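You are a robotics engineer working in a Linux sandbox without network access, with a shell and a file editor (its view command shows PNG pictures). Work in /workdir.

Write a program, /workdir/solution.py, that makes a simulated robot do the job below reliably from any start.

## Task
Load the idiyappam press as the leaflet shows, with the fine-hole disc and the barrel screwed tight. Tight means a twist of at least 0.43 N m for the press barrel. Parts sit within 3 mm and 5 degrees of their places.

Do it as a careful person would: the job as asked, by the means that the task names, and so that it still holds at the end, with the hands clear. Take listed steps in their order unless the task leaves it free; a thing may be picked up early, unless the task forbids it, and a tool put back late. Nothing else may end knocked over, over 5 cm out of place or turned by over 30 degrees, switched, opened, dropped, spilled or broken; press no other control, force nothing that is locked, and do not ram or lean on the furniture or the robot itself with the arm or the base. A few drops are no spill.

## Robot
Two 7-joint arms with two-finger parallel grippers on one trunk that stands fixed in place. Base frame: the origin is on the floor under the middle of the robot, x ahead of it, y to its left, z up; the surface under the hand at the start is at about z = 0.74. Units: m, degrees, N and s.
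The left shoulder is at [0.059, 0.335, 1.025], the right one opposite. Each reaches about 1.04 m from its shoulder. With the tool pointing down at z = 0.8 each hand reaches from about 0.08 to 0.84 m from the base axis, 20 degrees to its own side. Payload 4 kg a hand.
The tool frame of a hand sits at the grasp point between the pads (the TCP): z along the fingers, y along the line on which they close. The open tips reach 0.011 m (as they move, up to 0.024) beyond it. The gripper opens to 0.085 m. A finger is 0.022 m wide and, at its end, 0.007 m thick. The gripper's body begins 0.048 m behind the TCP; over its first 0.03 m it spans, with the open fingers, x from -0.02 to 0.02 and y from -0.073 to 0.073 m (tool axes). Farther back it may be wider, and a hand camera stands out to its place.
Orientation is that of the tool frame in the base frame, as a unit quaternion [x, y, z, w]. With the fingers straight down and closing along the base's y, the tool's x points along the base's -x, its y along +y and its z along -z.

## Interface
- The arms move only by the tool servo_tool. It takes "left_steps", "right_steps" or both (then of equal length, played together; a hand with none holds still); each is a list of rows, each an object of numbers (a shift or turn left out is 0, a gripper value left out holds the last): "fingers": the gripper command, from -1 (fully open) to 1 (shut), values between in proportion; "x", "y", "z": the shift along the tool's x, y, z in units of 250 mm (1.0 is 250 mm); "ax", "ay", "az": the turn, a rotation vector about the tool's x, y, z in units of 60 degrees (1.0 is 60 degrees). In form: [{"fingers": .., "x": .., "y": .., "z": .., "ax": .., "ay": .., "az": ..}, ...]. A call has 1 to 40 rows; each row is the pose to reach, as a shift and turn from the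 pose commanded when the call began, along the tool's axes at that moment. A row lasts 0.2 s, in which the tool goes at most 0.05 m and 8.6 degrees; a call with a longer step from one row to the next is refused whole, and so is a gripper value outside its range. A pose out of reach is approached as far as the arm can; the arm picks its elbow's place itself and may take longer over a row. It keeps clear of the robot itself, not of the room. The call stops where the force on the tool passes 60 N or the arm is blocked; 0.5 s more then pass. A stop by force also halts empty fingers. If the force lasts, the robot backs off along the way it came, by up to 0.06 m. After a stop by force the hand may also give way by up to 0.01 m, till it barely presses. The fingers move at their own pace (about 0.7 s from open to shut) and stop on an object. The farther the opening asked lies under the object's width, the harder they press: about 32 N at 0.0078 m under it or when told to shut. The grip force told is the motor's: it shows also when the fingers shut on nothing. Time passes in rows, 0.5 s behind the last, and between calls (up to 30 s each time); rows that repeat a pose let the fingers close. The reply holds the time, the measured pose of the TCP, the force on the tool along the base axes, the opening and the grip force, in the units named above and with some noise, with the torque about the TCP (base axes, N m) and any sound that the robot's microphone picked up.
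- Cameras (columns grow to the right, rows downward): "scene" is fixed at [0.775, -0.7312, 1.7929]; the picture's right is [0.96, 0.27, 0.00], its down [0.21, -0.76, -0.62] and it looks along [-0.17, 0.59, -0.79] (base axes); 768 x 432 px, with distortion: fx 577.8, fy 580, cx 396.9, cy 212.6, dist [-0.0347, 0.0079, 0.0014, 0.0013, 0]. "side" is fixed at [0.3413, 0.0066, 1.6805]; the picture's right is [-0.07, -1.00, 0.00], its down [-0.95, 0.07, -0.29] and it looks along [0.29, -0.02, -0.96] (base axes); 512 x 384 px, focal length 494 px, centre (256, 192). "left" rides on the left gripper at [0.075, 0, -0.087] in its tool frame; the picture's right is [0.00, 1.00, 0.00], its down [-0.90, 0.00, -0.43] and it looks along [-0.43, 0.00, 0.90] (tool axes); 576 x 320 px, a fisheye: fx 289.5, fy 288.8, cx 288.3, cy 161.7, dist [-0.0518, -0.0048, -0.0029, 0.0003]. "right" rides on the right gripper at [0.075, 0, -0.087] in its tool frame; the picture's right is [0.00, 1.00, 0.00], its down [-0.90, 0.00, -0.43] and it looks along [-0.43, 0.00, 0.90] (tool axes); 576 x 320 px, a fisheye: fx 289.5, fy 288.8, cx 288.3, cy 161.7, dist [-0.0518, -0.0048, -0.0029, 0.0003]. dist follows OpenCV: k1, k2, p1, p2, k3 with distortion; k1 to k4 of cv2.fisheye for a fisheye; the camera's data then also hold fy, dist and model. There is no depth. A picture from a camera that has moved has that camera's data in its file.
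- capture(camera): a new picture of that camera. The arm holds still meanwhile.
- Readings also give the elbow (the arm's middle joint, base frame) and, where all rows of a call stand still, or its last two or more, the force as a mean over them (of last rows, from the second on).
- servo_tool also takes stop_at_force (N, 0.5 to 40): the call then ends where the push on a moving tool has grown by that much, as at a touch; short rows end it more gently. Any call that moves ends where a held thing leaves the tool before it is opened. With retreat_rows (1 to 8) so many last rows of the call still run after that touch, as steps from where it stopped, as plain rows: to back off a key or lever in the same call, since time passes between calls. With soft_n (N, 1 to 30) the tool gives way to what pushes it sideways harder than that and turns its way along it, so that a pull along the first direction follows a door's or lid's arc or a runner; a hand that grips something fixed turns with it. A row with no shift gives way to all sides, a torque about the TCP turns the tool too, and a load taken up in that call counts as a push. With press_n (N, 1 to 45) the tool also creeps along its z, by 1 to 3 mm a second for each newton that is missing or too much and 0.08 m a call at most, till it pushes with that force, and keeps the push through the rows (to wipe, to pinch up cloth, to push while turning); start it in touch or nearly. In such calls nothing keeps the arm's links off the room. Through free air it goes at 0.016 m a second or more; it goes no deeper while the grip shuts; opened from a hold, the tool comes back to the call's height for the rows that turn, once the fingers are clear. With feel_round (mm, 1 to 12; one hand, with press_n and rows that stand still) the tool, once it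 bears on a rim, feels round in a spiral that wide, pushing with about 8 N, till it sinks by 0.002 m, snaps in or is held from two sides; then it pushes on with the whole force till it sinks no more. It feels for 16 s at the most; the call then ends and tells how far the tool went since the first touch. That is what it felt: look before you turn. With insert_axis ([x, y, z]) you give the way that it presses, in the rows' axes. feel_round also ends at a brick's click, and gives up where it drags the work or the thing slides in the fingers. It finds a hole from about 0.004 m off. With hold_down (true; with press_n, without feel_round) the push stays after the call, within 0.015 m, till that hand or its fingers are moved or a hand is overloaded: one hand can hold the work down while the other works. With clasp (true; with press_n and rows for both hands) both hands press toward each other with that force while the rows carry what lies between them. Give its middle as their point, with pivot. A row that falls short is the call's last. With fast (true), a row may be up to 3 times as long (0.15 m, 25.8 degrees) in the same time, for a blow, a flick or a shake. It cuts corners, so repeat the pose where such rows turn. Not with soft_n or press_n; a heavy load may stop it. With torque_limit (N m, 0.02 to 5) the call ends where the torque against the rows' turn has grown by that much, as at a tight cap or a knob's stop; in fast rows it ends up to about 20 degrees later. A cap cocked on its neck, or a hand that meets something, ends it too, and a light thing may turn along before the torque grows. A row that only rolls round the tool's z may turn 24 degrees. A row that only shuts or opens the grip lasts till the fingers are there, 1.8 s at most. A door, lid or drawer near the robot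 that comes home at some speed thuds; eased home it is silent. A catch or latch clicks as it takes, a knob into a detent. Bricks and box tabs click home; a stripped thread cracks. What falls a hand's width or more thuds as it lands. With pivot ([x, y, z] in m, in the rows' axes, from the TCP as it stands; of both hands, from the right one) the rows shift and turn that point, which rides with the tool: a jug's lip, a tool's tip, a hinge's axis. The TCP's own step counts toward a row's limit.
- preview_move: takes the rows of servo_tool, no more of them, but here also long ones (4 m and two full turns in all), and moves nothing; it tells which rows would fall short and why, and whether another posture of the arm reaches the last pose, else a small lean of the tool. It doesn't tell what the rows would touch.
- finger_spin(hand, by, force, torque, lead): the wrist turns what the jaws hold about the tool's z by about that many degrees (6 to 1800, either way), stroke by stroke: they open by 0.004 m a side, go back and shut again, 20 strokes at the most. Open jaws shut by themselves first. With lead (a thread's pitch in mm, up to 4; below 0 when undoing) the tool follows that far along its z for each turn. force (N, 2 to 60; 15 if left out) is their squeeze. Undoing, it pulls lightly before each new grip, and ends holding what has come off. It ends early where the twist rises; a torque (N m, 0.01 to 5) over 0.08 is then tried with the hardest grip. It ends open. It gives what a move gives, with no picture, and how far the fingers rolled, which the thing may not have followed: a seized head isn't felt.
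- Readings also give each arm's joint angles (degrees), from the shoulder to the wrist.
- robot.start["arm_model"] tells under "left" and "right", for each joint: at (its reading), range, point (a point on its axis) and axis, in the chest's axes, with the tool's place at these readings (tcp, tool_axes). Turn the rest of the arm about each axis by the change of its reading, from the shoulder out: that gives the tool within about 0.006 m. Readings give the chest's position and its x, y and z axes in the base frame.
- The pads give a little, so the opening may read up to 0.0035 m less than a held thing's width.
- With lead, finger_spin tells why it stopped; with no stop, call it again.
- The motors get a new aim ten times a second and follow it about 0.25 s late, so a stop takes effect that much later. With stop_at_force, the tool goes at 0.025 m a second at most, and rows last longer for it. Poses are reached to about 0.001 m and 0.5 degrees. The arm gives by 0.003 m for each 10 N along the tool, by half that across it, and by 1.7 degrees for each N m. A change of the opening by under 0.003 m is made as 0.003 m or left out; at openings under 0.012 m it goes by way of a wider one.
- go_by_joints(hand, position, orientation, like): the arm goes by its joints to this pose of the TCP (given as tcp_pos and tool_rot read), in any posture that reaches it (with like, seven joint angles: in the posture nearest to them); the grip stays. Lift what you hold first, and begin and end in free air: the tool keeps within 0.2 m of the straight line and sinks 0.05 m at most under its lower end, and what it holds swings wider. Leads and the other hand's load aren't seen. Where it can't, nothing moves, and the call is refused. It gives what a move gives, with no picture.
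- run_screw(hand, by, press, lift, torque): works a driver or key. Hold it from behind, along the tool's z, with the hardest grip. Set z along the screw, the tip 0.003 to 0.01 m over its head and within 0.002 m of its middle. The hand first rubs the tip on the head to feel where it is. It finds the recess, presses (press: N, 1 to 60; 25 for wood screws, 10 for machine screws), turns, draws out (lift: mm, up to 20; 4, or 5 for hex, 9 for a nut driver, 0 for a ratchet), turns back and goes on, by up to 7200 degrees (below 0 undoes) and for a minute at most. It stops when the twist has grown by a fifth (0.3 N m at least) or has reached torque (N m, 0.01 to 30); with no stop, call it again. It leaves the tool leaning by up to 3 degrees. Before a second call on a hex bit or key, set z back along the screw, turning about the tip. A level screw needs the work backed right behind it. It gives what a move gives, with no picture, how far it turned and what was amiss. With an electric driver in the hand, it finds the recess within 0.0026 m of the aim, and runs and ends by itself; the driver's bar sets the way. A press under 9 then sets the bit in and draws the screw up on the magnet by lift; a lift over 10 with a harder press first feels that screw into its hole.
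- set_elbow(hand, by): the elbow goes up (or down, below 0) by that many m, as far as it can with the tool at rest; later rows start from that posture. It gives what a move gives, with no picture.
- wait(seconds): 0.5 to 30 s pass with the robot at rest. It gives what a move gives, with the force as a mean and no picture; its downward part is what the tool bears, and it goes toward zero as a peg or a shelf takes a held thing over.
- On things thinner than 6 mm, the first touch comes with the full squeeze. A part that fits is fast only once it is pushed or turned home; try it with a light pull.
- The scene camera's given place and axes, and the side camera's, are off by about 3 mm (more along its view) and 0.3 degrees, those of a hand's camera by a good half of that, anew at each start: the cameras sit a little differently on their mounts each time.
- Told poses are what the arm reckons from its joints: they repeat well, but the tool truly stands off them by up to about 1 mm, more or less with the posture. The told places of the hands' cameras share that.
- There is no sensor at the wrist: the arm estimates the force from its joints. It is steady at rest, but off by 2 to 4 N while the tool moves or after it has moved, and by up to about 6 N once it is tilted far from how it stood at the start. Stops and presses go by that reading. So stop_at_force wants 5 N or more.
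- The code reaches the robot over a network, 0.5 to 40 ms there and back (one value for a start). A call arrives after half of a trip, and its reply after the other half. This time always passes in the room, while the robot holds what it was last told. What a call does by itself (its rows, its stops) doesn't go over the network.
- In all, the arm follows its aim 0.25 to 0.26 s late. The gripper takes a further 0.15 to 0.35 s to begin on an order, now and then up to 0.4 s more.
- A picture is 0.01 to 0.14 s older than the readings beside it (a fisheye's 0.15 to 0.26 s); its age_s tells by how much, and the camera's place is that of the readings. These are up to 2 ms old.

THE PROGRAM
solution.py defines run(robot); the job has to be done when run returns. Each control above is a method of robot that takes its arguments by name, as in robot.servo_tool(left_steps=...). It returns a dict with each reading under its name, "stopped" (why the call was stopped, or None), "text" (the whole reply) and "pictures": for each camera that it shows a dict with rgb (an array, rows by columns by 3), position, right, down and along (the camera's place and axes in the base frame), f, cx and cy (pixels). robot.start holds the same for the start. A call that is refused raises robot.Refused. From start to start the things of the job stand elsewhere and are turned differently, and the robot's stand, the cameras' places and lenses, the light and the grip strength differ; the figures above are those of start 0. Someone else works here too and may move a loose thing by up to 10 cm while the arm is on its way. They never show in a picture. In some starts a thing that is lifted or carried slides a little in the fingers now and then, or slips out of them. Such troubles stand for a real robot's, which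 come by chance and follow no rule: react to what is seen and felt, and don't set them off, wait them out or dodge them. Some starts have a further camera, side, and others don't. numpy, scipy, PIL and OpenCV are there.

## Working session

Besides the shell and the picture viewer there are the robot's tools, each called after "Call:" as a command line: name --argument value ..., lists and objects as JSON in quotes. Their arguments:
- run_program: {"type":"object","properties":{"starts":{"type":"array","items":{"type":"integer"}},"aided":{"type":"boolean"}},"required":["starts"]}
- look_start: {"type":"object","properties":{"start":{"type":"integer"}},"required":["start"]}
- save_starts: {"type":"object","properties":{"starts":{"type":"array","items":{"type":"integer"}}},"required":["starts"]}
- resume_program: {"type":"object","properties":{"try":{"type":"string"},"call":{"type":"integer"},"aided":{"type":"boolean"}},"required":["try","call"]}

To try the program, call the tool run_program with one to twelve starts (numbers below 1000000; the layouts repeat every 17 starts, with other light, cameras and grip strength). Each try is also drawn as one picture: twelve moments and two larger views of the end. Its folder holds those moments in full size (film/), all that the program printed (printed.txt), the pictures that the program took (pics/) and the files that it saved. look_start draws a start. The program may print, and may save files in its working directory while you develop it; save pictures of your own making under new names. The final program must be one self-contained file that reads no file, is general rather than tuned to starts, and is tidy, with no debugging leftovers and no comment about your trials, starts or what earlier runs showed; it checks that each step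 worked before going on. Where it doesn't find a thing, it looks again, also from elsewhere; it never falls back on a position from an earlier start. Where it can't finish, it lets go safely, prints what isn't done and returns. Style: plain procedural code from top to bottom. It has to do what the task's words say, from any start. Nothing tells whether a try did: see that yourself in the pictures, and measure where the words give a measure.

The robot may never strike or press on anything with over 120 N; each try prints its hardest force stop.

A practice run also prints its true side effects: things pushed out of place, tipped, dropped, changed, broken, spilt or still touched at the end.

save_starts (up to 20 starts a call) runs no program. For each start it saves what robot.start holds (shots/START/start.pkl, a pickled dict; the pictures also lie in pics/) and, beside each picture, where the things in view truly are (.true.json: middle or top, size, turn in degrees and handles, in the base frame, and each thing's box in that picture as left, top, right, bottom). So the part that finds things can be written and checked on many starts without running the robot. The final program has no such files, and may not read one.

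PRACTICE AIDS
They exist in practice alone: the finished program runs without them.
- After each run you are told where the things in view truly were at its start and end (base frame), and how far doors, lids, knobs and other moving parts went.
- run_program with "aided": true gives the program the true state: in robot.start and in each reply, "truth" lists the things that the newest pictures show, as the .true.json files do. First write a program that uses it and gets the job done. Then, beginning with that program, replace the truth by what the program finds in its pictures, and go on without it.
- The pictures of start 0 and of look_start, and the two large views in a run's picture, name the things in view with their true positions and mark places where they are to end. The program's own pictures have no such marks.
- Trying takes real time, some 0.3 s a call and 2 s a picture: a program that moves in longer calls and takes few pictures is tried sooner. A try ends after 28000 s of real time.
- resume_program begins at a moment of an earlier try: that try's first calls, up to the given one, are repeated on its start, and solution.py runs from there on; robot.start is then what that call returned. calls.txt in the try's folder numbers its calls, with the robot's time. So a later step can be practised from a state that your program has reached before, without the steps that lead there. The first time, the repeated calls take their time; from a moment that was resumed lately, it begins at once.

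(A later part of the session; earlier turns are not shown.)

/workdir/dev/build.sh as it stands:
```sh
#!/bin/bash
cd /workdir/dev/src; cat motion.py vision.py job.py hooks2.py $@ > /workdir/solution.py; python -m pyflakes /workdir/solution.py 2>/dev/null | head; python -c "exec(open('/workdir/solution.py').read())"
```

```bash
cd /workdir/dev; sed -n 520,843p src/job.py
```

```text
    """A pose with the fingers swung up toward the level, the camera above them."""
    return pose_of(xy + back * heading(yaw), z, yaw, -lean * heading(yaw))


def stand_up(hand, part):
    """Swing the hand over with the part that it has taken lying, and set that on its foot."""
    points, yaw = obstacles(part), SWING_YAW[hand]
    places = [np.array([x, y * SIDE[hand]]) for x in (0.41, 0.44) for y in (0.14, 0.16, 0.18)]
    xy = max(places, key=lambda xy: min(room(sideways(xy, 0.78, yaw, 80, -0.03), OPEN, points), 0.04) - 0.1 * abs(xy[1]))
    now['place'][part] = np.r_[xy, TABLE + SHAPE[part]['height'] / 2], STANDING
    move(hand, in_reach(hand, pose_of(now['aim'][hand], 0.9, now['aim'][hand][3])), 0.08)
    travel(hand, pose_of(xy, 0.9, yaw))
    for z, lean in ((0.88, 45), (0.86, 65), (centre_of(part)[2] + 0.035, 80)):
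        move(hand, sideways(xy, z, yaw, lean), 0.06)
        tuck_elbow(hand)
    touch_down(hand, sideways(xy, centre_of(part)[2] + 0.009, yaw, 80), 0.015)
    fingers(hand, GRIP[part]['width'] + 0.025)
    for z, lean in ((now['aim'][hand][2] + 0.005, 80), (0.88, 45), (0.9, 0)):
        move(hand, sideways(xy, z, yaw, lean, 0.06), 0.05)


# ---------------------------------------------------------------- putting one part into another

def yaw_over(hand, part, target):
    if part != 'plunger':
        return GRIP[part]['yaw'] * SIDE[hand]
    own = bearing((DOWN @ now['held'][1])[:2, 0])
    return nearest(handles_of(target) - own, 90 * SIDE[hand], 180)


def beside(target, yaw):
    return centre_of(target)[:2] + (0.105 if target == 'press' else 0.085) * heading(yaw)


def ring_hangs_on_barrel():
    centre, axes = now['place']['barrel']
    return match(now['pictures'], 'ring', centre - 0.0485 * axes[:, 2], axes) > 0.25


def bring_over(hand, part, target):
    """Bring the held part's foot just over the target's mouth."""
    for _ in range(3):
        centre = centre_of(target)
        mouth = top_of(target) + (0.011 if part == 'disc' else 0.008)
        yaw = yaw_over(hand, part, target)
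        if not (carry(hand, part, beside(target, yaw), yaw) and shift_held(hand, part, beside(target, yaw), mouth, yaw)
                and shift_held(hand, part, centre[:2] + 0.055 * heading(yaw), mouth, yaw)):
            return False
        if recognise(now['pictures'], target, 0.012, rise=0.0) or (part == 'barrel' and ring_hangs_on_barrel()):
            return move(hand, holding_pose(hand, part, centre_of(target), mouth, yaw_over(hand, part, target)), 0.05)
        hunt(hand, target)
        now['place'][target] = np.r_[centre_of(target)[:2], centre[2]], now['place'][target][1]
        if not still_held(hand, part):
            return False
    return False


def foot_seen_below(hand, part, z):
    """Whether the held part has slid in the fingers so that its foot is below z after all."""
    held, place = now['held'], now['place'][part]
    still_held(hand, part)
    below = bool(now['held']) and foot_of(part)[2] < z
    now['held'], now['place'][part] = held, place
    return below


def insert(hand, part, target, deepest, deep_enough):
    """Lower the held part into the target; where it lands on the rim, try a little aside and measure again."""
    for attempt in range(4):
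        if not bring_over(hand, part, target):
            return False
        above = now['aim'][hand].copy()
        tries = 6 if attempt or part == 'barrel' else 0
        for aside in [np.zeros(3)] + list(circle(0.001 * (1 + attempt / 2), 0, 6)[:tries]):
            move(hand, above + np.r_[aside, 0, 0, 0], 0.03)
            foot = lower(hand, part, centre_of(target)[:2] + aside[:2], deepest, 0.005 if part == 'disc' else 0.01)
            if foot < deep_enough or foot_seen_below(hand, part, deep_enough):
                return True
            move(hand, pose_of(now['aim'][hand], above[2], above[3], above[4:]), 0.03)
        if not shift_held(hand, part, beside(target, above[3]), foot_of(part)[2], above[3]):
            return False
    return False


def load(part, target, deepest, deep_enough, is_in):
    """Put the part into the target and see that it is there; give the hand that did it."""
    for _ in range(6):
        hand = hand_for(part)
        pick(hand, part)
        if insert(hand, part, target, deepest, deep_enough):
            glide(hand, shifted(hand, 0.001))
            now['place'][part] = np.r_[centre_of(target)[:2], deepest + SHAPE[part]['height'] / 2], turned(handles_of(part))
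            release(hand, GRIP[part]['width'] + (0.018 if 'handle' in SHAPE[part] else 0.008))
        else:
            put_down(hand, part)
        if np.linalg.norm((centre_of(part) - centre_of(target))[:2]) < 0.04 and is_in(hand):
            return hand
        hunt(hand, part)
    raise RuntimeError(f'the {part} does not go into the {target}')


def disc_is_in(hand):
    picture = find(hand, 'ring', GRIP['disc']['yaw'] * SIDE[hand])
    seat = np.r_[centre_of('ring')[:2], TABLE + 0.005]
    now['place']['ring'] = np.r_[seat[:2], TABLE + 0.011], STANDING
    return np.median(colours_at(picture, seat + circle(0.01, 0, 24))[..., GOLD]) > 0.4 and fine_holes(picture, seat, STANDING) > 0.15


def dough_is_in(hand):
    picture = view(hand, 'press', now['aim'][hand][3])
    top = np.r_[centre_of('press')[:2], TABLE + 0.058]
    values = colours_at(picture, top + circle(0.006, 0, 24))
    return np.median(values[..., WHITE]) > -0.16 and np.median(values[..., GOLD]) < 0.55


def stands_in(hand, part, target, z):
    """Whether the part stands in the target's middle with its own middle at this height."""
    last = now['place'][part]
    now['place'][part] = np.r_[centre_of(target)[:2], z], last[1]
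    across = heading(handles_of(part) + 90)
    pictures = [view(hand, part, now['aim'][hand][3], aside=side * 0.07 * across) for side in (-1, 1)]
    if recognise(pictures, part, 0.008):
        off = centre_of(part) - np.r_[centre_of(target)[:2], z]
        if np.linalg.norm(off[:2]) < 0.004 and abs(off[2]) < 0.0055:
            return True
    now['place'][part] = last
    return False


# ---------------------------------------------------------------- screwing the barrel down

SCREW_OFFSET = 48
SIDEWAYS_JOINTS = (0, 35, 0, 125, 90, -60, -15)
SEATED = TABLE + 0.0535


def grip_barrel(depth):
    """Take the barrel's top with the left hand, the fingers just behind its handles."""
    for _ in range(4):
        yaw = nearest(handles_of('press') - SCREW_OFFSET, 200, 180)
        travel('left', pose_of(centre_of('press'), 0.88, yaw), 0.07, height=0.88)
        if not recognise([look('left')], 'press', 0.015, rise=0.0):
            z = centre_of('press')[2]
            hunt('left', 'press')
            centre_of('press')[2] = z
            continue
        yaw = nearest(handles_of('press') - SCREW_OFFSET, yaw, 180)
        move('left', pose_of(centre_of('press'), 0.87, yaw))
        if move('left', pose_of(centre_of('press'), top_of('press') - depth, yaw), stop_at_force=10):
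            if abs(fingers('left', 0) - GRIP['barrel']['width']) < 0.003:
                return
        release('left', 0.07)
    raise RuntimeError('the barrel cannot be gripped for screwing')


def let_go_of_barrel(z):
    tool = measured('left')
    play('left', [shifted('left', 0.005)] * 4, 0.066)
    now['place']['press'] = np.r_[tool[:2], z], turned(tool[3] + SCREW_OFFSET)
    move('left', pose_of(tool, 0.88, tool[3]), 0.1)


def run_down(least):
    """Turn the barrel down its thread by at least so many degrees, pressing so that the table holds the ring."""
    total = 0.0
    for _ in range(10):
        grip_barrel(0.028)
        turn = now['aim']['left'][3] - 90
        glide('left', shifted('left', dyaw=-turn), spin=60, press_n=20)
        total += turn
        sunk = measured('left')[2] - 0.017
        let_go_of_barrel(np.clip(sunk, SEATED, SEATED + 0.007))
        if total > least and sunk < SEATED + 0.0018:
            return


def turn_tight():
    """Turn the gripped barrel in small steps; give the greatest twist that was held."""
    twists = []
    play('left', [shifted('left')] * 6, press_n=20)
    for _ in range(14):
        play('left', [shifted('left', dyaw=-2.0)] * 3, press_n=20)
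        twists.append(reading('left', 'moment')[2])
        if len(twists) > 1 and np.mean(twists[-2:]) > 0.85:
            break
    glide('left', shifted('left', dyaw=2.0 * max(twists[-1], 0)))
    return np.convolve(twists, [0.5, 0.5], 'valid').max()


def tighten(spot):
    """Hold the ring with the right hand and turn the barrel with the left; give the twist reached."""
    grip_barrel(0.019)
    xy = now['aim']['left'][:2] if np.linalg.norm(now['aim']['left'][:2] - spot) < 0.03 else spot
    move('left', pose_of(xy, now['aim']['left'][2], 266), 0.04)
    ring = measured('left')[:2]
    approach = [sideways(ring, z, -100, 65, back) for z, back in ((0.95, 0.2), (0.8, 0.09), (0.763, 0.05))]
    fingers('right', OPEN)
    take_posture('right', approach[0], SIDEWAYS_JOINTS)
    move('right', approach[1])
    move('right', approach[2], 0.05)
    twist = 0.0
    if move('right', sideways(ring, 0.762, -100, 65, 0.005), stop_at_force=10) and fingers('right', 0) > 0.054:
        twist = turn_tight()
    let_go_of_barrel(SEATED)
    fingers('right', OPEN)
    move('right', approach[2], 0.05)
    move('right', approach[1])
    move('right', approach[0])
    take_posture('right', parked('right'))
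    return twist


# ---------------------------------------------------------------- the steps of the leaflet

def work_spot():
    """A bare piece of the table that both hands reach well."""
    places = [np.array([0.45, y]) for y in np.linspace(-0.04, 0.04, 5)]
    return max(places, key=lambda xy: np.sum(np.linalg.norm(now['bare'] - xy, axis=1) < 0.045) - 50 * abs(xy[1]))


def set_ring():
    spot = work_spot()
    for _ in range(6):
        if np.linalg.norm(centre_of('ring')[:2] - spot) < 0.015:
            return
        hand = hand_for('ring')
        pick(hand, 'ring')
        if carry(hand, 'ring', spot, now['aim'][hand][3]):
            lower(hand, 'ring', spot, TABLE - 0.003)
            now['place']['ring'] = np.r_[spot, TABLE + 0.011], STANDING
            release(hand, OPEN)
        else:
            put_down(hand, 'ring')
        find(hand, 'ring', now['aim'][hand][3])
    raise RuntimeError('the ring does not get to the work place')


def check_cameras():
    calibrate('right', (-210, -30))
    calibrate('left', (260, 80))
    set_ring()


def load_disc():
    load('disc', 'ring', TABLE + 0.02, TABLE + 0.03, disc_is_in)
    del now['place']['disc']
    set_ring()


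def load_barrel():
    load('barrel', 'ring', TABLE + 0.006, TABLE + 0.018, lambda hand: stands_in(hand, 'barrel', 'ring', TABLE + 0.0595))
    centre, axes = now['place'].pop('barrel')
    now['place']['press'] = np.r_[centre[:2], TABLE + 0.0595], axes
    del now['place']['ring']


def screw_barrel():
    make_way('left')
    for degrees, enough in ((1170, 0.65), (170, 0.6), (340, 0.52)):
        run_down(degrees)
        if tighten(work_spot()) > enough:
            return
    raise RuntimeError('the barrel does not get tight')


def load_dough():
    load('dough', 'press', TABLE + 0.078, TABLE + 0.096, dough_is_in)
    del now['place']['dough']


def plunger_is_in(hand):
    return stands_in(hand, 'plunger', 'press', TABLE + 0.1065)


def load_plunger():
    """Rest the plunger on the dough and turn its handles into line with the barrel's."""
    hand = load('plunger', 'press', TABLE + 0.0595, TABLE + 0.07, plunger_is_in)
    for _ in range(4):
        now['place']['press'] = fit(now['pictures'], 'press', *now['place']['press'], slack((0.001, 0.001, 0), (0, 0, 2)))
        askew = nearest(handles_of('press') - handles_of('plunger'), 0, 180)
        if abs(askew) < 2:
            return
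        pose = grasp_pose(hand, 'plunger', now['aim'][hand][3])
        travel(hand, pose_of(pose, top_of('plunger') + 0.03, pose[3]), GRIP['plunger']['open'], top_of('plunger') + 0.03)
        if close_on(hand, 'plunger', pose):
            glide(hand, shifted(hand, 0.001, askew))
            now['place']['plunger'] = centre_of('plunger'), turned(handles_of('plunger') + askew)
        release(hand, 0.06)
        if not plunger_is_in(hand):
            break
    raise RuntimeError("the plunger does not rest in line with the barrel's handles")


def clear_hands():
    """Let go of everything and take both hands away."""
    if now['held']:
        put_down(*now['holder'])
    for hand in sorted(now['aim'], key=lambda hand: -now['aim'][hand][2]):
        pose = now['aim'][hand]
        if pose[2] < 0.86:
            fingers(hand, min(reading(hand, 'finger_gap') + 0.016, OPEN))
            move(hand, pose - np.r_[0.06 * axes_of(pose)[:, 2], 0, 0, 0], 0.05)
        travel(hand, parked(hand))


STEPS = (('finding the parts', survey), ('setting out the ring', set_ring), ('checking the cameras', check_cameras),
         ('laying the fine-hole disc in the ring', load_disc), ('setting the barrel in the ring', load_barrel),
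         ('screwing the barrel tight', screw_barrel), ('putting in the dough', load_dough),
         ('resting the plunger on the dough', load_plunger))


def run(robot):
    now.update(robot=robot, reply=robot.start, aim={}, place={}, spares=[], plain=[], misses=0, held=None,
               mount={hand: np.zeros(3) for hand in SIDE})
    now['table colour'] = {}
    for number, (_, step) in enumerate(STEPS):
        try:
            step()
        except (RuntimeError, robot.Refused) as reason:
            print(f'Stopped: {reason}. Not done: ' + '; '.join(name for name, _ in STEPS[number:]) + '.')
            break
    else:
        print('The press is loaded.')
    clear_hands()
```

```bash
cd /workdir/dev; cat src/vision.py; cat src/hooks2.py
```

```text
TABLE = 0.74
UP = np.array([0.0, 0.0, 1.0])
SHAPE = {
    'ring': dict(height=0.022, top=(0.0283, 0.0108), side=0.0284, foot=(0.0283, -0.0096), bore=0.0254),
    'disc': dict(height=0.002, top=(0.0246, 0.001), side=0.0245, foot=(0.0242, -0.001)),
    'barrel': dict(height=0.095, top=(0.0256, 0.0475), side=0.025, foot=(0.0252, -0.045), bore=0.0225, handle=0.034),
    'dough': dict(height=0.052, top=(0.0178, 0.024), side=0.0182, foot=(0.0178, -0.022)),
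    'plunger': dict(height=0.102, top=(0.0214, 0.051), side=0.0207, foot=(0.0205, -0.0503), handle=0.0399),
}
SHAPE['press'] = dict(SHAPE['barrel'], foot=(0.0283, -0.054))
HIDDEN, SHARP, FAINT = 0, 1, 2
GOLD, WHITE, LIGHT, CLEAR = 0, 1, 2, 3


def unit(v):
    return v / (np.linalg.norm(v, axis=-1, keepdims=True) + 1e-12)


def turned(yaw):
    return Rotation.from_rotvec(np.multiply.outer(yaw, UP), degrees=True).as_matrix()


def circle(radius, z, count):
    angle = np.arange(count) * 2 * np.pi / count
    return np.stack([radius * np.cos(angle), radius * np.sin(angle), z + 0 * angle], -1)


def project(picture, points):
    x, y, z = np.moveaxis((points - picture['position']) @ picture['axes'], -1, 0)
    radius = np.hypot(x, y) + 1e-12
    angle = np.arctan2(radius, z)
    scale = angle * np.polyval(np.r_[picture['dist'][::-1], 1.0], angle ** 2) / radius
    return picture['f'] * x * scale + picture['cx'] - 0.5, picture['fy'] * y * scale + picture['cy'] - 0.5


def colours_at(picture, points):
    u, v = (w.reshape(-1, w.shape[-1]).astype(np.float32) for w in project(picture, points))
    rows = [cv2.remap(picture['colours'], u[i:i + 30000], v[i:i + 30000], cv2.INTER_LINEAR,
                      borderMode=cv2.BORDER_REPLICATE) for i in range(0, len(u), 30000)]
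    return np.concatenate(rows).reshape(points.shape[:-1] + (4,))


def prepare(picture, table_colour, tool, gap):
    log = np.log(cv2.GaussianBlur(picture['rgb'] * (128 / table_colour), (0, 0), 0.7) + 15)
    red, green, blue = np.moveaxis(log, -1, 0)
    clear = np.zeros(red.shape, np.uint8)
    cv2.circle(clear, (int(picture['cx']), int(picture['cy'])), 280, 1, -1)
    clear[:2] = clear[-2:] = 0
    tip = tip_length(gap)
    for side in (-1, 1):
        for x, y, z in (((-0.011, 0.011), (0.0, 0.009), (-0.05, 0.0)), ((-0.018, 0.018), (0.002, 0.04), (-0.09, -0.047))):
            box = np.array([[a, side * (gap / 2 + b), tip + c] for a in x for b in y for c in z])
            corners = np.stack(project(picture, tool[:3] + box @ axes_of(tool).T), -1)
            cv2.fillConvexPoly(clear, cv2.convexHull(corners.round().astype(np.int32)), 0)
    white = 2 * (red + blue) - 4 * green - 2 * np.maximum(np.abs(red - blue) - 0.2, 0)
    glare = np.clip((cv2.GaussianBlur(picture['rgb'][..., :2].min(-1).astype(float), (0, 0), 0.7) - 225) / 20, 0, 1)
    gold = red - blue + glare * np.maximum(0.7 - red + blue, 0)
    picture['colours'] = np.dstack([gold, np.maximum(1.6 * white, -0.7), log.mean(-1), clear]).astype(np.float32)
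    return picture


def end_edge(radius, z, side, eye):
    radial = circle(1.0, 0.0, 48)
    faces_seen = (eye @ radial.T > radius) * 1 + (side * (eye[..., 2:] - z) > 0)
    return [radius * radial + z * UP, np.cross(UP, radial), radial + side * UP, faces_seen]


def side_edges(radius, low, high, eye, count, kind):
    distance = np.hypot(eye[..., :1], eye[..., 1:2])
    spread = np.arccos(np.minimum(1, radius / distance)) * np.repeat([-1, 1], count)
    angle = np.arctan2(eye[..., 1:2], eye[..., :1]) + spread
    radial = np.stack([np.cos(angle), np.sin(angle), 0 * angle], -1)
    heights = np.tile(np.linspace(low, high, count + 2)[1:-1], 2)
    return [radius * radial + heights[:, None] * UP, UP, radial, np.where(spread != 0, kind, HIDDEN)]


def outline(part, centre, axes, eye, handles=True):
    shape = SHAPE[part]
    local_eye = np.einsum('...j,...jk->...k', eye - centre, axes)
    mirror = 'handle' in shape
    top, foot = end_edge(*shape['top'], 1, local_eye), end_edge(*shape['foot'], -1, local_eye)
    if mirror:
        top[3] = np.minimum(top[3], SHARP)
    if part == 'plunger':
        foot[3] = np.where(foot[3], FAINT, HIDDEN)
    edges = [top, foot, side_edges(shape['side'], shape['foot'][1], shape['top'][1], local_eye,
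                                   int(shape['height'] / 0.0061), FAINT if mirror else SHARP)]
    if 'bore' in shape:
        edges.append(end_edge(shape['bore'], shape['top'][1], 1, local_eye)[:3] + [np.full(48, FAINT)])
    if mirror and handles:
        for side in (-1, 1):
            frame, root = np.array([[0.0, side, 0], [0, 0, 1], [side, 0, 0]]), shape['handle'] * UP
            points, tangent, outward, kind = side_edges(0.0059, 0.04, 0.069, (local_eye - root) @ frame.T, 10, SHARP)
            edges.append([points @ frame + root, tangent @ frame, outward @ frame, kind])
    sizes = [local_eye.shape[:-1] + edge[3].shape[-1:] for edge in edges]
    points, tangent, outward = (np.concatenate([np.broadcast_to(edge[i], size + (3,)) for edge, size in zip(edges, sizes)], -2)
                                @ np.swapaxes(axes, -1, -2) for i in range(3))
    kind = np.concatenate([np.broadcast_to(edge[3], size) for edge, size in zip(edges, sizes)], -1)
    points = points + centre[..., None, :]
    across = unit(np.cross(tangent, points - eye))
    across *= np.sign(np.sum(across * outward, -1, keepdims=True))
    return points, across, kind, np.linalg.norm(points - eye, axis=-1)


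def tint(part):
    return WHITE if part == 'dough' else GOLD


def match(pictures, part, centres, axes, handles=True):
    total, seen = 0.0, 0.0
    for picture in pictures:
        points, across, kind, distance = outline(part, centres, axes, picture['position'], handles)
        step = across * np.maximum(2.2 * distance / picture['f'], 0.0025 if part == 'dough' else 0.001)[..., None]
        inside, outside = colours_at(picture, points - step), colours_at(picture, points + step)
        share = (kind == SHARP) * (outside[..., CLEAR] > 0.5) / np.sum(kind == SHARP, -1, keepdims=True)
        contrast = np.clip((inside - outside)[..., tint(part)] / 0.4, -0.5, 1)
        total = total + np.sum(share * contrast, -1) * face_fits(picture, part, centres, axes)
        seen = seen + np.sum(share, -1)
    return total / np.maximum(seen, min(1.5, 0.7 * len(pictures)))


def face_fits(picture, part, centres, axes):
    if 'handle' not in SHAPE[part] or np.min(axes[..., 2, 2]) < 0.7:
        return 1.0
    radius, z = SHAPE[part]['top']
    middle, rim = (np.median(colours_at(picture, centres[..., None, :] + circle(r, z, 12) @ np.swapaxes(axes, -1, -2))[..., LIGHT], -1)
                   for r in (0.4 * radius, 0.94 * radius))
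    hollow = np.clip((rim - middle - 0.1) / 0.3, 0, 1)
    return 1 - 0.4 * (hollow if part == 'plunger' else 1 - hollow)


def fine_holes(picture, centre, axes):
    points = np.array([circle(radius, 0.001, 120) for radius in np.linspace(0.008, 0.017, 19)])
    values = colours_at(picture, centre + points @ axes.T)
    dots = cv2.morphologyEx(values[..., LIGHT].copy(), cv2.MORPH_BLACKHAT, np.ones((9, 13), np.uint8)) * values[..., CLEAR]
    distance = np.linalg.norm(centre - picture['position'])
    return np.sort(dots.reshape(19, 8, 15).max((0, 2)))[2] * (distance / 0.2) ** 2


def search(pictures, part, stances, around, reach, step=0.003):
    offsets = np.stack(np.meshgrid(*[np.arange(-reach, reach, step)] * 2), -1).reshape(-1, 2)
    places = around[:2] + offsets[np.linalg.norm(offsets, axis=1) < reach]
    places = places[(places[:, 0] > 0.3) & (places[:, 0] < 0.88)]
    radius, top = SHAPE[part]['top']
    spins = turned(np.arange(0, 180, 3) if 'handle' in SHAPE[part] else np.zeros(1))
    found = []
    for z, axes in stances:
        grid = np.c_[places, np.full(len(places), z)]
        rim = grid[:, None] + circle(0.9 * radius, top - 0.001, 12) @ axes.T
        likely = np.zeros(len(grid), bool)
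        for picture in pictures:
            values = colours_at(picture, rim)
            likely |= np.sum((values[..., tint(part)] > 0.3) & (values[..., CLEAR] > 0.5), 1) >= 7
        grid = grid[likely]
        score = match(pictures, part, grid, axes, handles=False) if len(grid) else np.zeros(1)
        for _ in range(6):
            if score.max() < 0.3:
                break
            centre = grid[score.argmax()]
            score[np.linalg.norm(grid - centre, axis=1) < 0.012] = 0
            level = np.array([way for way in axes @ spins if abs(way[2, 0]) < 0.5])
            scores = match(pictures, part, np.tile(centre, (len(level), 1)), level)
            found.append((scores.max(), centre, level[scores.argmax()]))
    return sorted(found, key=lambda item: -item[0])


def slack(shift, turn=(0, 0, 0), frame=np.eye(3)):
    return np.kron(np.eye(2), frame) * np.r_[shift, turn]


def fit(pictures, part, centre, axes, freedom, widths=(5, 4, 3, 2, 1.5, 1.2, 1.2)):
    offsets = np.arange(-12, 12.1, 0.5)
    places = (offsets[1:] + offsets[:-1]) / 2
    start_centre, start_axes, amounts = centre, axes, np.zeros(6)
    for width in np.maximum(widths, 4 if part == 'dough' else 0):
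        stiffness, pull = np.eye(6), -amounts
        for picture in pictures:
            points, across, kind, distance = outline(part, centre, axes, picture['position'])
            pixel = distance[:, None] / picture['f']
            values = colours_at(picture, points[:, None] + (across * pixel)[:, None] * offsets[:, None])
            steps = 2 * (values[:, :-1] - values[:, 1:])
            colour = np.where(kind[:, None] == SHARP, np.maximum(steps[..., tint(part)], 0), 0.5 * steps[..., tint(part)])
            near = (colour ** 2 + 0.5 * steps[..., LIGHT] ** 2) * np.exp(-0.5 * (places / width) ** 2)
            found = near @ places / (near.sum(1) + 1e-9)
            weight = near.max(1) / (near.max(1) + 0.08 ** 2) / (1 + (2 * found / width) ** 2)
            weight *= np.choose(kind, [0, 1, 0.5]) * values[:, len(offsets) // 2, CLEAR]
            lever = np.hstack([across, np.radians(np.cross(points - centre, across))]) / pixel @ freedom
            stiffness = stiffness + (lever.T * weight) @ lever
            pull = pull + (lever.T * weight) @ found
        amounts = amounts + np.linalg.solve(stiffness, pull)
        centre = start_centre + freedom[:3] @ amounts
        axes = Rotation.from_rotvec(freedom[3:] @ amounts, degrees=True).as_matrix() @ start_axes
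    return centre, axes

# ---------------------------------------------------------------- development hooks
import pickle, sys, traceback
np.set_printoptions(suppress=True, linewidth=250, precision=4)
DATA, TRUTH, FULL, LOUD = [], {}, [], []
NAMES = {'press ring': 'ring', 'fine-hole disc': 'disc', 'press barrel': 'barrel', 'dough roll': 'dough', 'press plunger': 'plunger'}
_play, _look, _run, _print = play, look, run, print
def _log(loud, *a):
    FULL.append(' '.join(map(str, a)))
    if loud: _print(*a)
def print(*a): _log(True, *a)
def _truth(r):
    out = {NAMES.get(t['name'], t['name']): t for t in r.get('truth') or []}
    TRUTH.update(out); return out
def _stack(n=2):
    f = sys._getframe(n); out = []
    while f and f.f_code.co_name not in ('job', 'run'):
        if f.f_code.co_name not in ('glide', 'move', '<genexpr>', 'g'): out.append(f.f_code.co_name)
        f = f.f_back
    return '<'.join(out[:4])
def play(hand, poses, gap=None, **options):
    ok = _play(hand, poses, gap, **options)
    r = now['reply']; _truth(r); m = measured(hand)
    snd = [l for l in r['text'].split('\n') if l and not l.startswith(('clock', 'left_', 'right_', 'chest', 'left joints', 'right joints', 'stopped', 'hardest press', 'stops so far'))]
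    if snd or (r['stopped'] and 'as was asked' not in r['stopped']):
        LOUD.append(1)
        if len(LOUD) < 7: _print('!%.0f' % r['clock'], hand[0], _stack(), (r['stopped'] or '')[:70], str(snd)[:90])
    _log(False, '  %6.1f' % r['clock'], hand[0].upper(), _stack(), poses[-1][:3], np.round(poses[-1][3:], 1), 'err', np.round((m - poses[-1])[:3] * 1000, 1), np.round((m - poses[-1])[3:], 1),
          'gap', r[hand + '_finger_gap'], r[hand + '_grip_force'], 'F', r[hand + '_contact_force'], 'Mz', r[hand + '_moment'][2], 'E', np.round(r[hand + '_elbow'], 2), np.round(r[hand + '_joint angles']).astype(int), options or '', ('STOP ' + r['stopped'][:110]) if r['stopped'] else '', snd or '')
    return ok
class _Robot:
    def __init__(self, robot): self.robot = robot; self.calls = 0
    def __getattr__(self, name):
        a = getattr(self.robot, name)
        if not callable(a) or name == 'Refused': return a
        def g(**kw):
            r = a(**kw); self.calls += 1; self.last = _truth(r); return r
        return g
def look(hand):
    pic = _look(hand)
    d = {k: v for k, v in pic.items() if k not in ('rgb', 'colours')}
    d['png'] = cv2.imencode('.png', np.ascontiguousarray(pic['rgb'][:, :, ::-1]))[1]
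    d.update(truth=now['robot'].last, all_truth=dict(TRUTH), hand=hand, tag=_stack(), pose=measured(hand), gap=float(reading(hand, 'finger_gap')), clock=now['reply']['clock'],
             T=now['table colour'][hand], mount=now['mount'][hand], grip=now.get('grip'), call=now['robot'].calls, state=pickle.dumps({k: v for k, v in now.items() if k not in ('robot', 'reply', 'pictures')}))
    DATA.append(d); _log(False, 'PIC', len(DATA) - 1, 'call', now['robot'].calls, d['tag'])
    return pic
def _err(part, centre, axes, hand=None):
    t = TRUTH.get('barrel' if part == 'press' else part)
    tilt = np.degrees(np.arccos(min(1, axes[2, 2])))
    if not t: return '%s yaw %.1f tilt %.1f' % (centre, bearing(axes[:2, 0]), tilt)
    h = SHAPE[part]['height'] / 2
    return '%s err %s foot err %s yaw err %.1f tilt %.1f/%s' % (centre, np.round((centre - t['centre']) * 1000, 1), np.round((centre - axes[:, 2] * h - t['centre'])[:2] * 1000, 1), nearest(bearing(axes[:2, 0]) - t['yaw'], 0, 180) * ('handle' in SHAPE[part]), tilt, t['tilt'])
_still_held, _recognise, _lower, _calibrate, _let_go = still_held, recognise, lower, calibrate, let_go_of_barrel
def still_held(hand, part):
    ok = _still_held(hand, part)
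    if now['held']:
        c, a = now['place'][part]
        _log(not ok, 'HELD', len(DATA) - 1, part, ok, _err(part, c, a), 'm %.2f' % match(now['pictures'], part, c, a), 'off', np.round(now['held'][0] * 1000, 1))
    else:
        _log(True, 'LOST', len(DATA) - 1, part, 'gap', reading(hand, 'finger_gap'), {k: TRUTH.get(part, {}).get(k) for k in ('centre', 'tilt')})
    return ok
def recognise(pictures, part, reach, *a, **k):
    ok = _recognise(pictures, part, reach, *a, **k)
    c, ax = now['place'][part]
    _log(False, 'SEEN' if ok else 'UNSEEN', len(DATA) - 1, part, reach, _err(part, c, ax), 'm %.2f' % match(pictures, part, c, ax), _stack())
    return ok
def lower(hand, part, *a, **k):
    z = _lower(hand, part, *a, **k); _log(False, 'LOWERED', part, round(z, 4)); return z
def calibrate(hand, *a):
    _calibrate(hand, *a); _log(False, 'CALIBRATE', hand, now['mount'][hand] * 1000, _err('ring', *now['place']['ring']))
_tighten = tighten
def tighten(*a):
    t = _tighten(*a); _log(True, 'TWIST', np.round(t, 2)); return t
_stands_in, _dough_is_in, _turn_tight = stands_in, dough_is_in, turn_tight
def stands_in(hand, part, target, z):
    ok = _stands_in(hand, part, target, z); _log(not ok, 'STANDS', part, ok, _err(part, *now['place'][part])); return ok
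def dough_is_in(hand):
    ok = _dough_is_in(hand); _log(not ok, 'DOUGHIN', len(DATA) - 1, ok); return ok
def _loud(f):
    def g(*a, **k):
        _log(True, '%6.1f' % now['reply']['clock'], 'call', now['robot'].calls, f.__name__, *[x for x in a if isinstance(x, str)], 'from', _stack())
        return f(*a, **k)
    return g
hunt, put_down = _loud(hunt), _loud(put_down)
for _n in ('stand_up', 'pinch_up_disc'):
    if _n in globals(): globals()[_n] = _loud(globals()[_n])
def run(robot):
    _truth(robot.start)
    try:
        (globals().get('experiment') or _run)(_Robot(robot))
    except Exception as e:
        _log(True, traceback.format_exc()[-900:])
    _log(True, 'END %.0f s, %d calls, %d pictures' % (now['reply']['clock'], now['robot'].calls, len(DATA)))
    open('full.txt', 'w').write('\n'.join(FULL) + '\n')
    pickle.dump(DATA, open('data.pkl', 'wb'))

def resume_state(robot, hands):
    now.update(robot=robot, reply=robot.start, place={}, spares=[], plain=[], misses=0, held=None, mount={hand: np.zeros(3) for hand in SIDE})
    now['table colour'] = {}
    for hand, yaw in hands.items():
        now['aim'][hand] = pose_of((0, 0), 0, yaw)
        now['aim'][hand] = measured(hand)
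def resume(robot, run, pic):
    now.update(pickle.loads(pickle.load(open('/workdir/runs/%s/data.pkl' % run, 'rb'))[pic]['state']))
    now.update(robot=robot, reply=robot.start, pictures=[])
def truth_now(*parts):
    now['robot'].capture(camera='scene')
    return [(p, TRUTH[p]['centre'], TRUTH[p]['yaw'], TRUTH[p]['tilt']) for p in parts if p in TRUTH]
```

```bash
cd /workdir/dev; ./build.sh; cp src/job.py src/job_052.py; wc -l ../solution.py
```

```text
1280 ../solution.py
```

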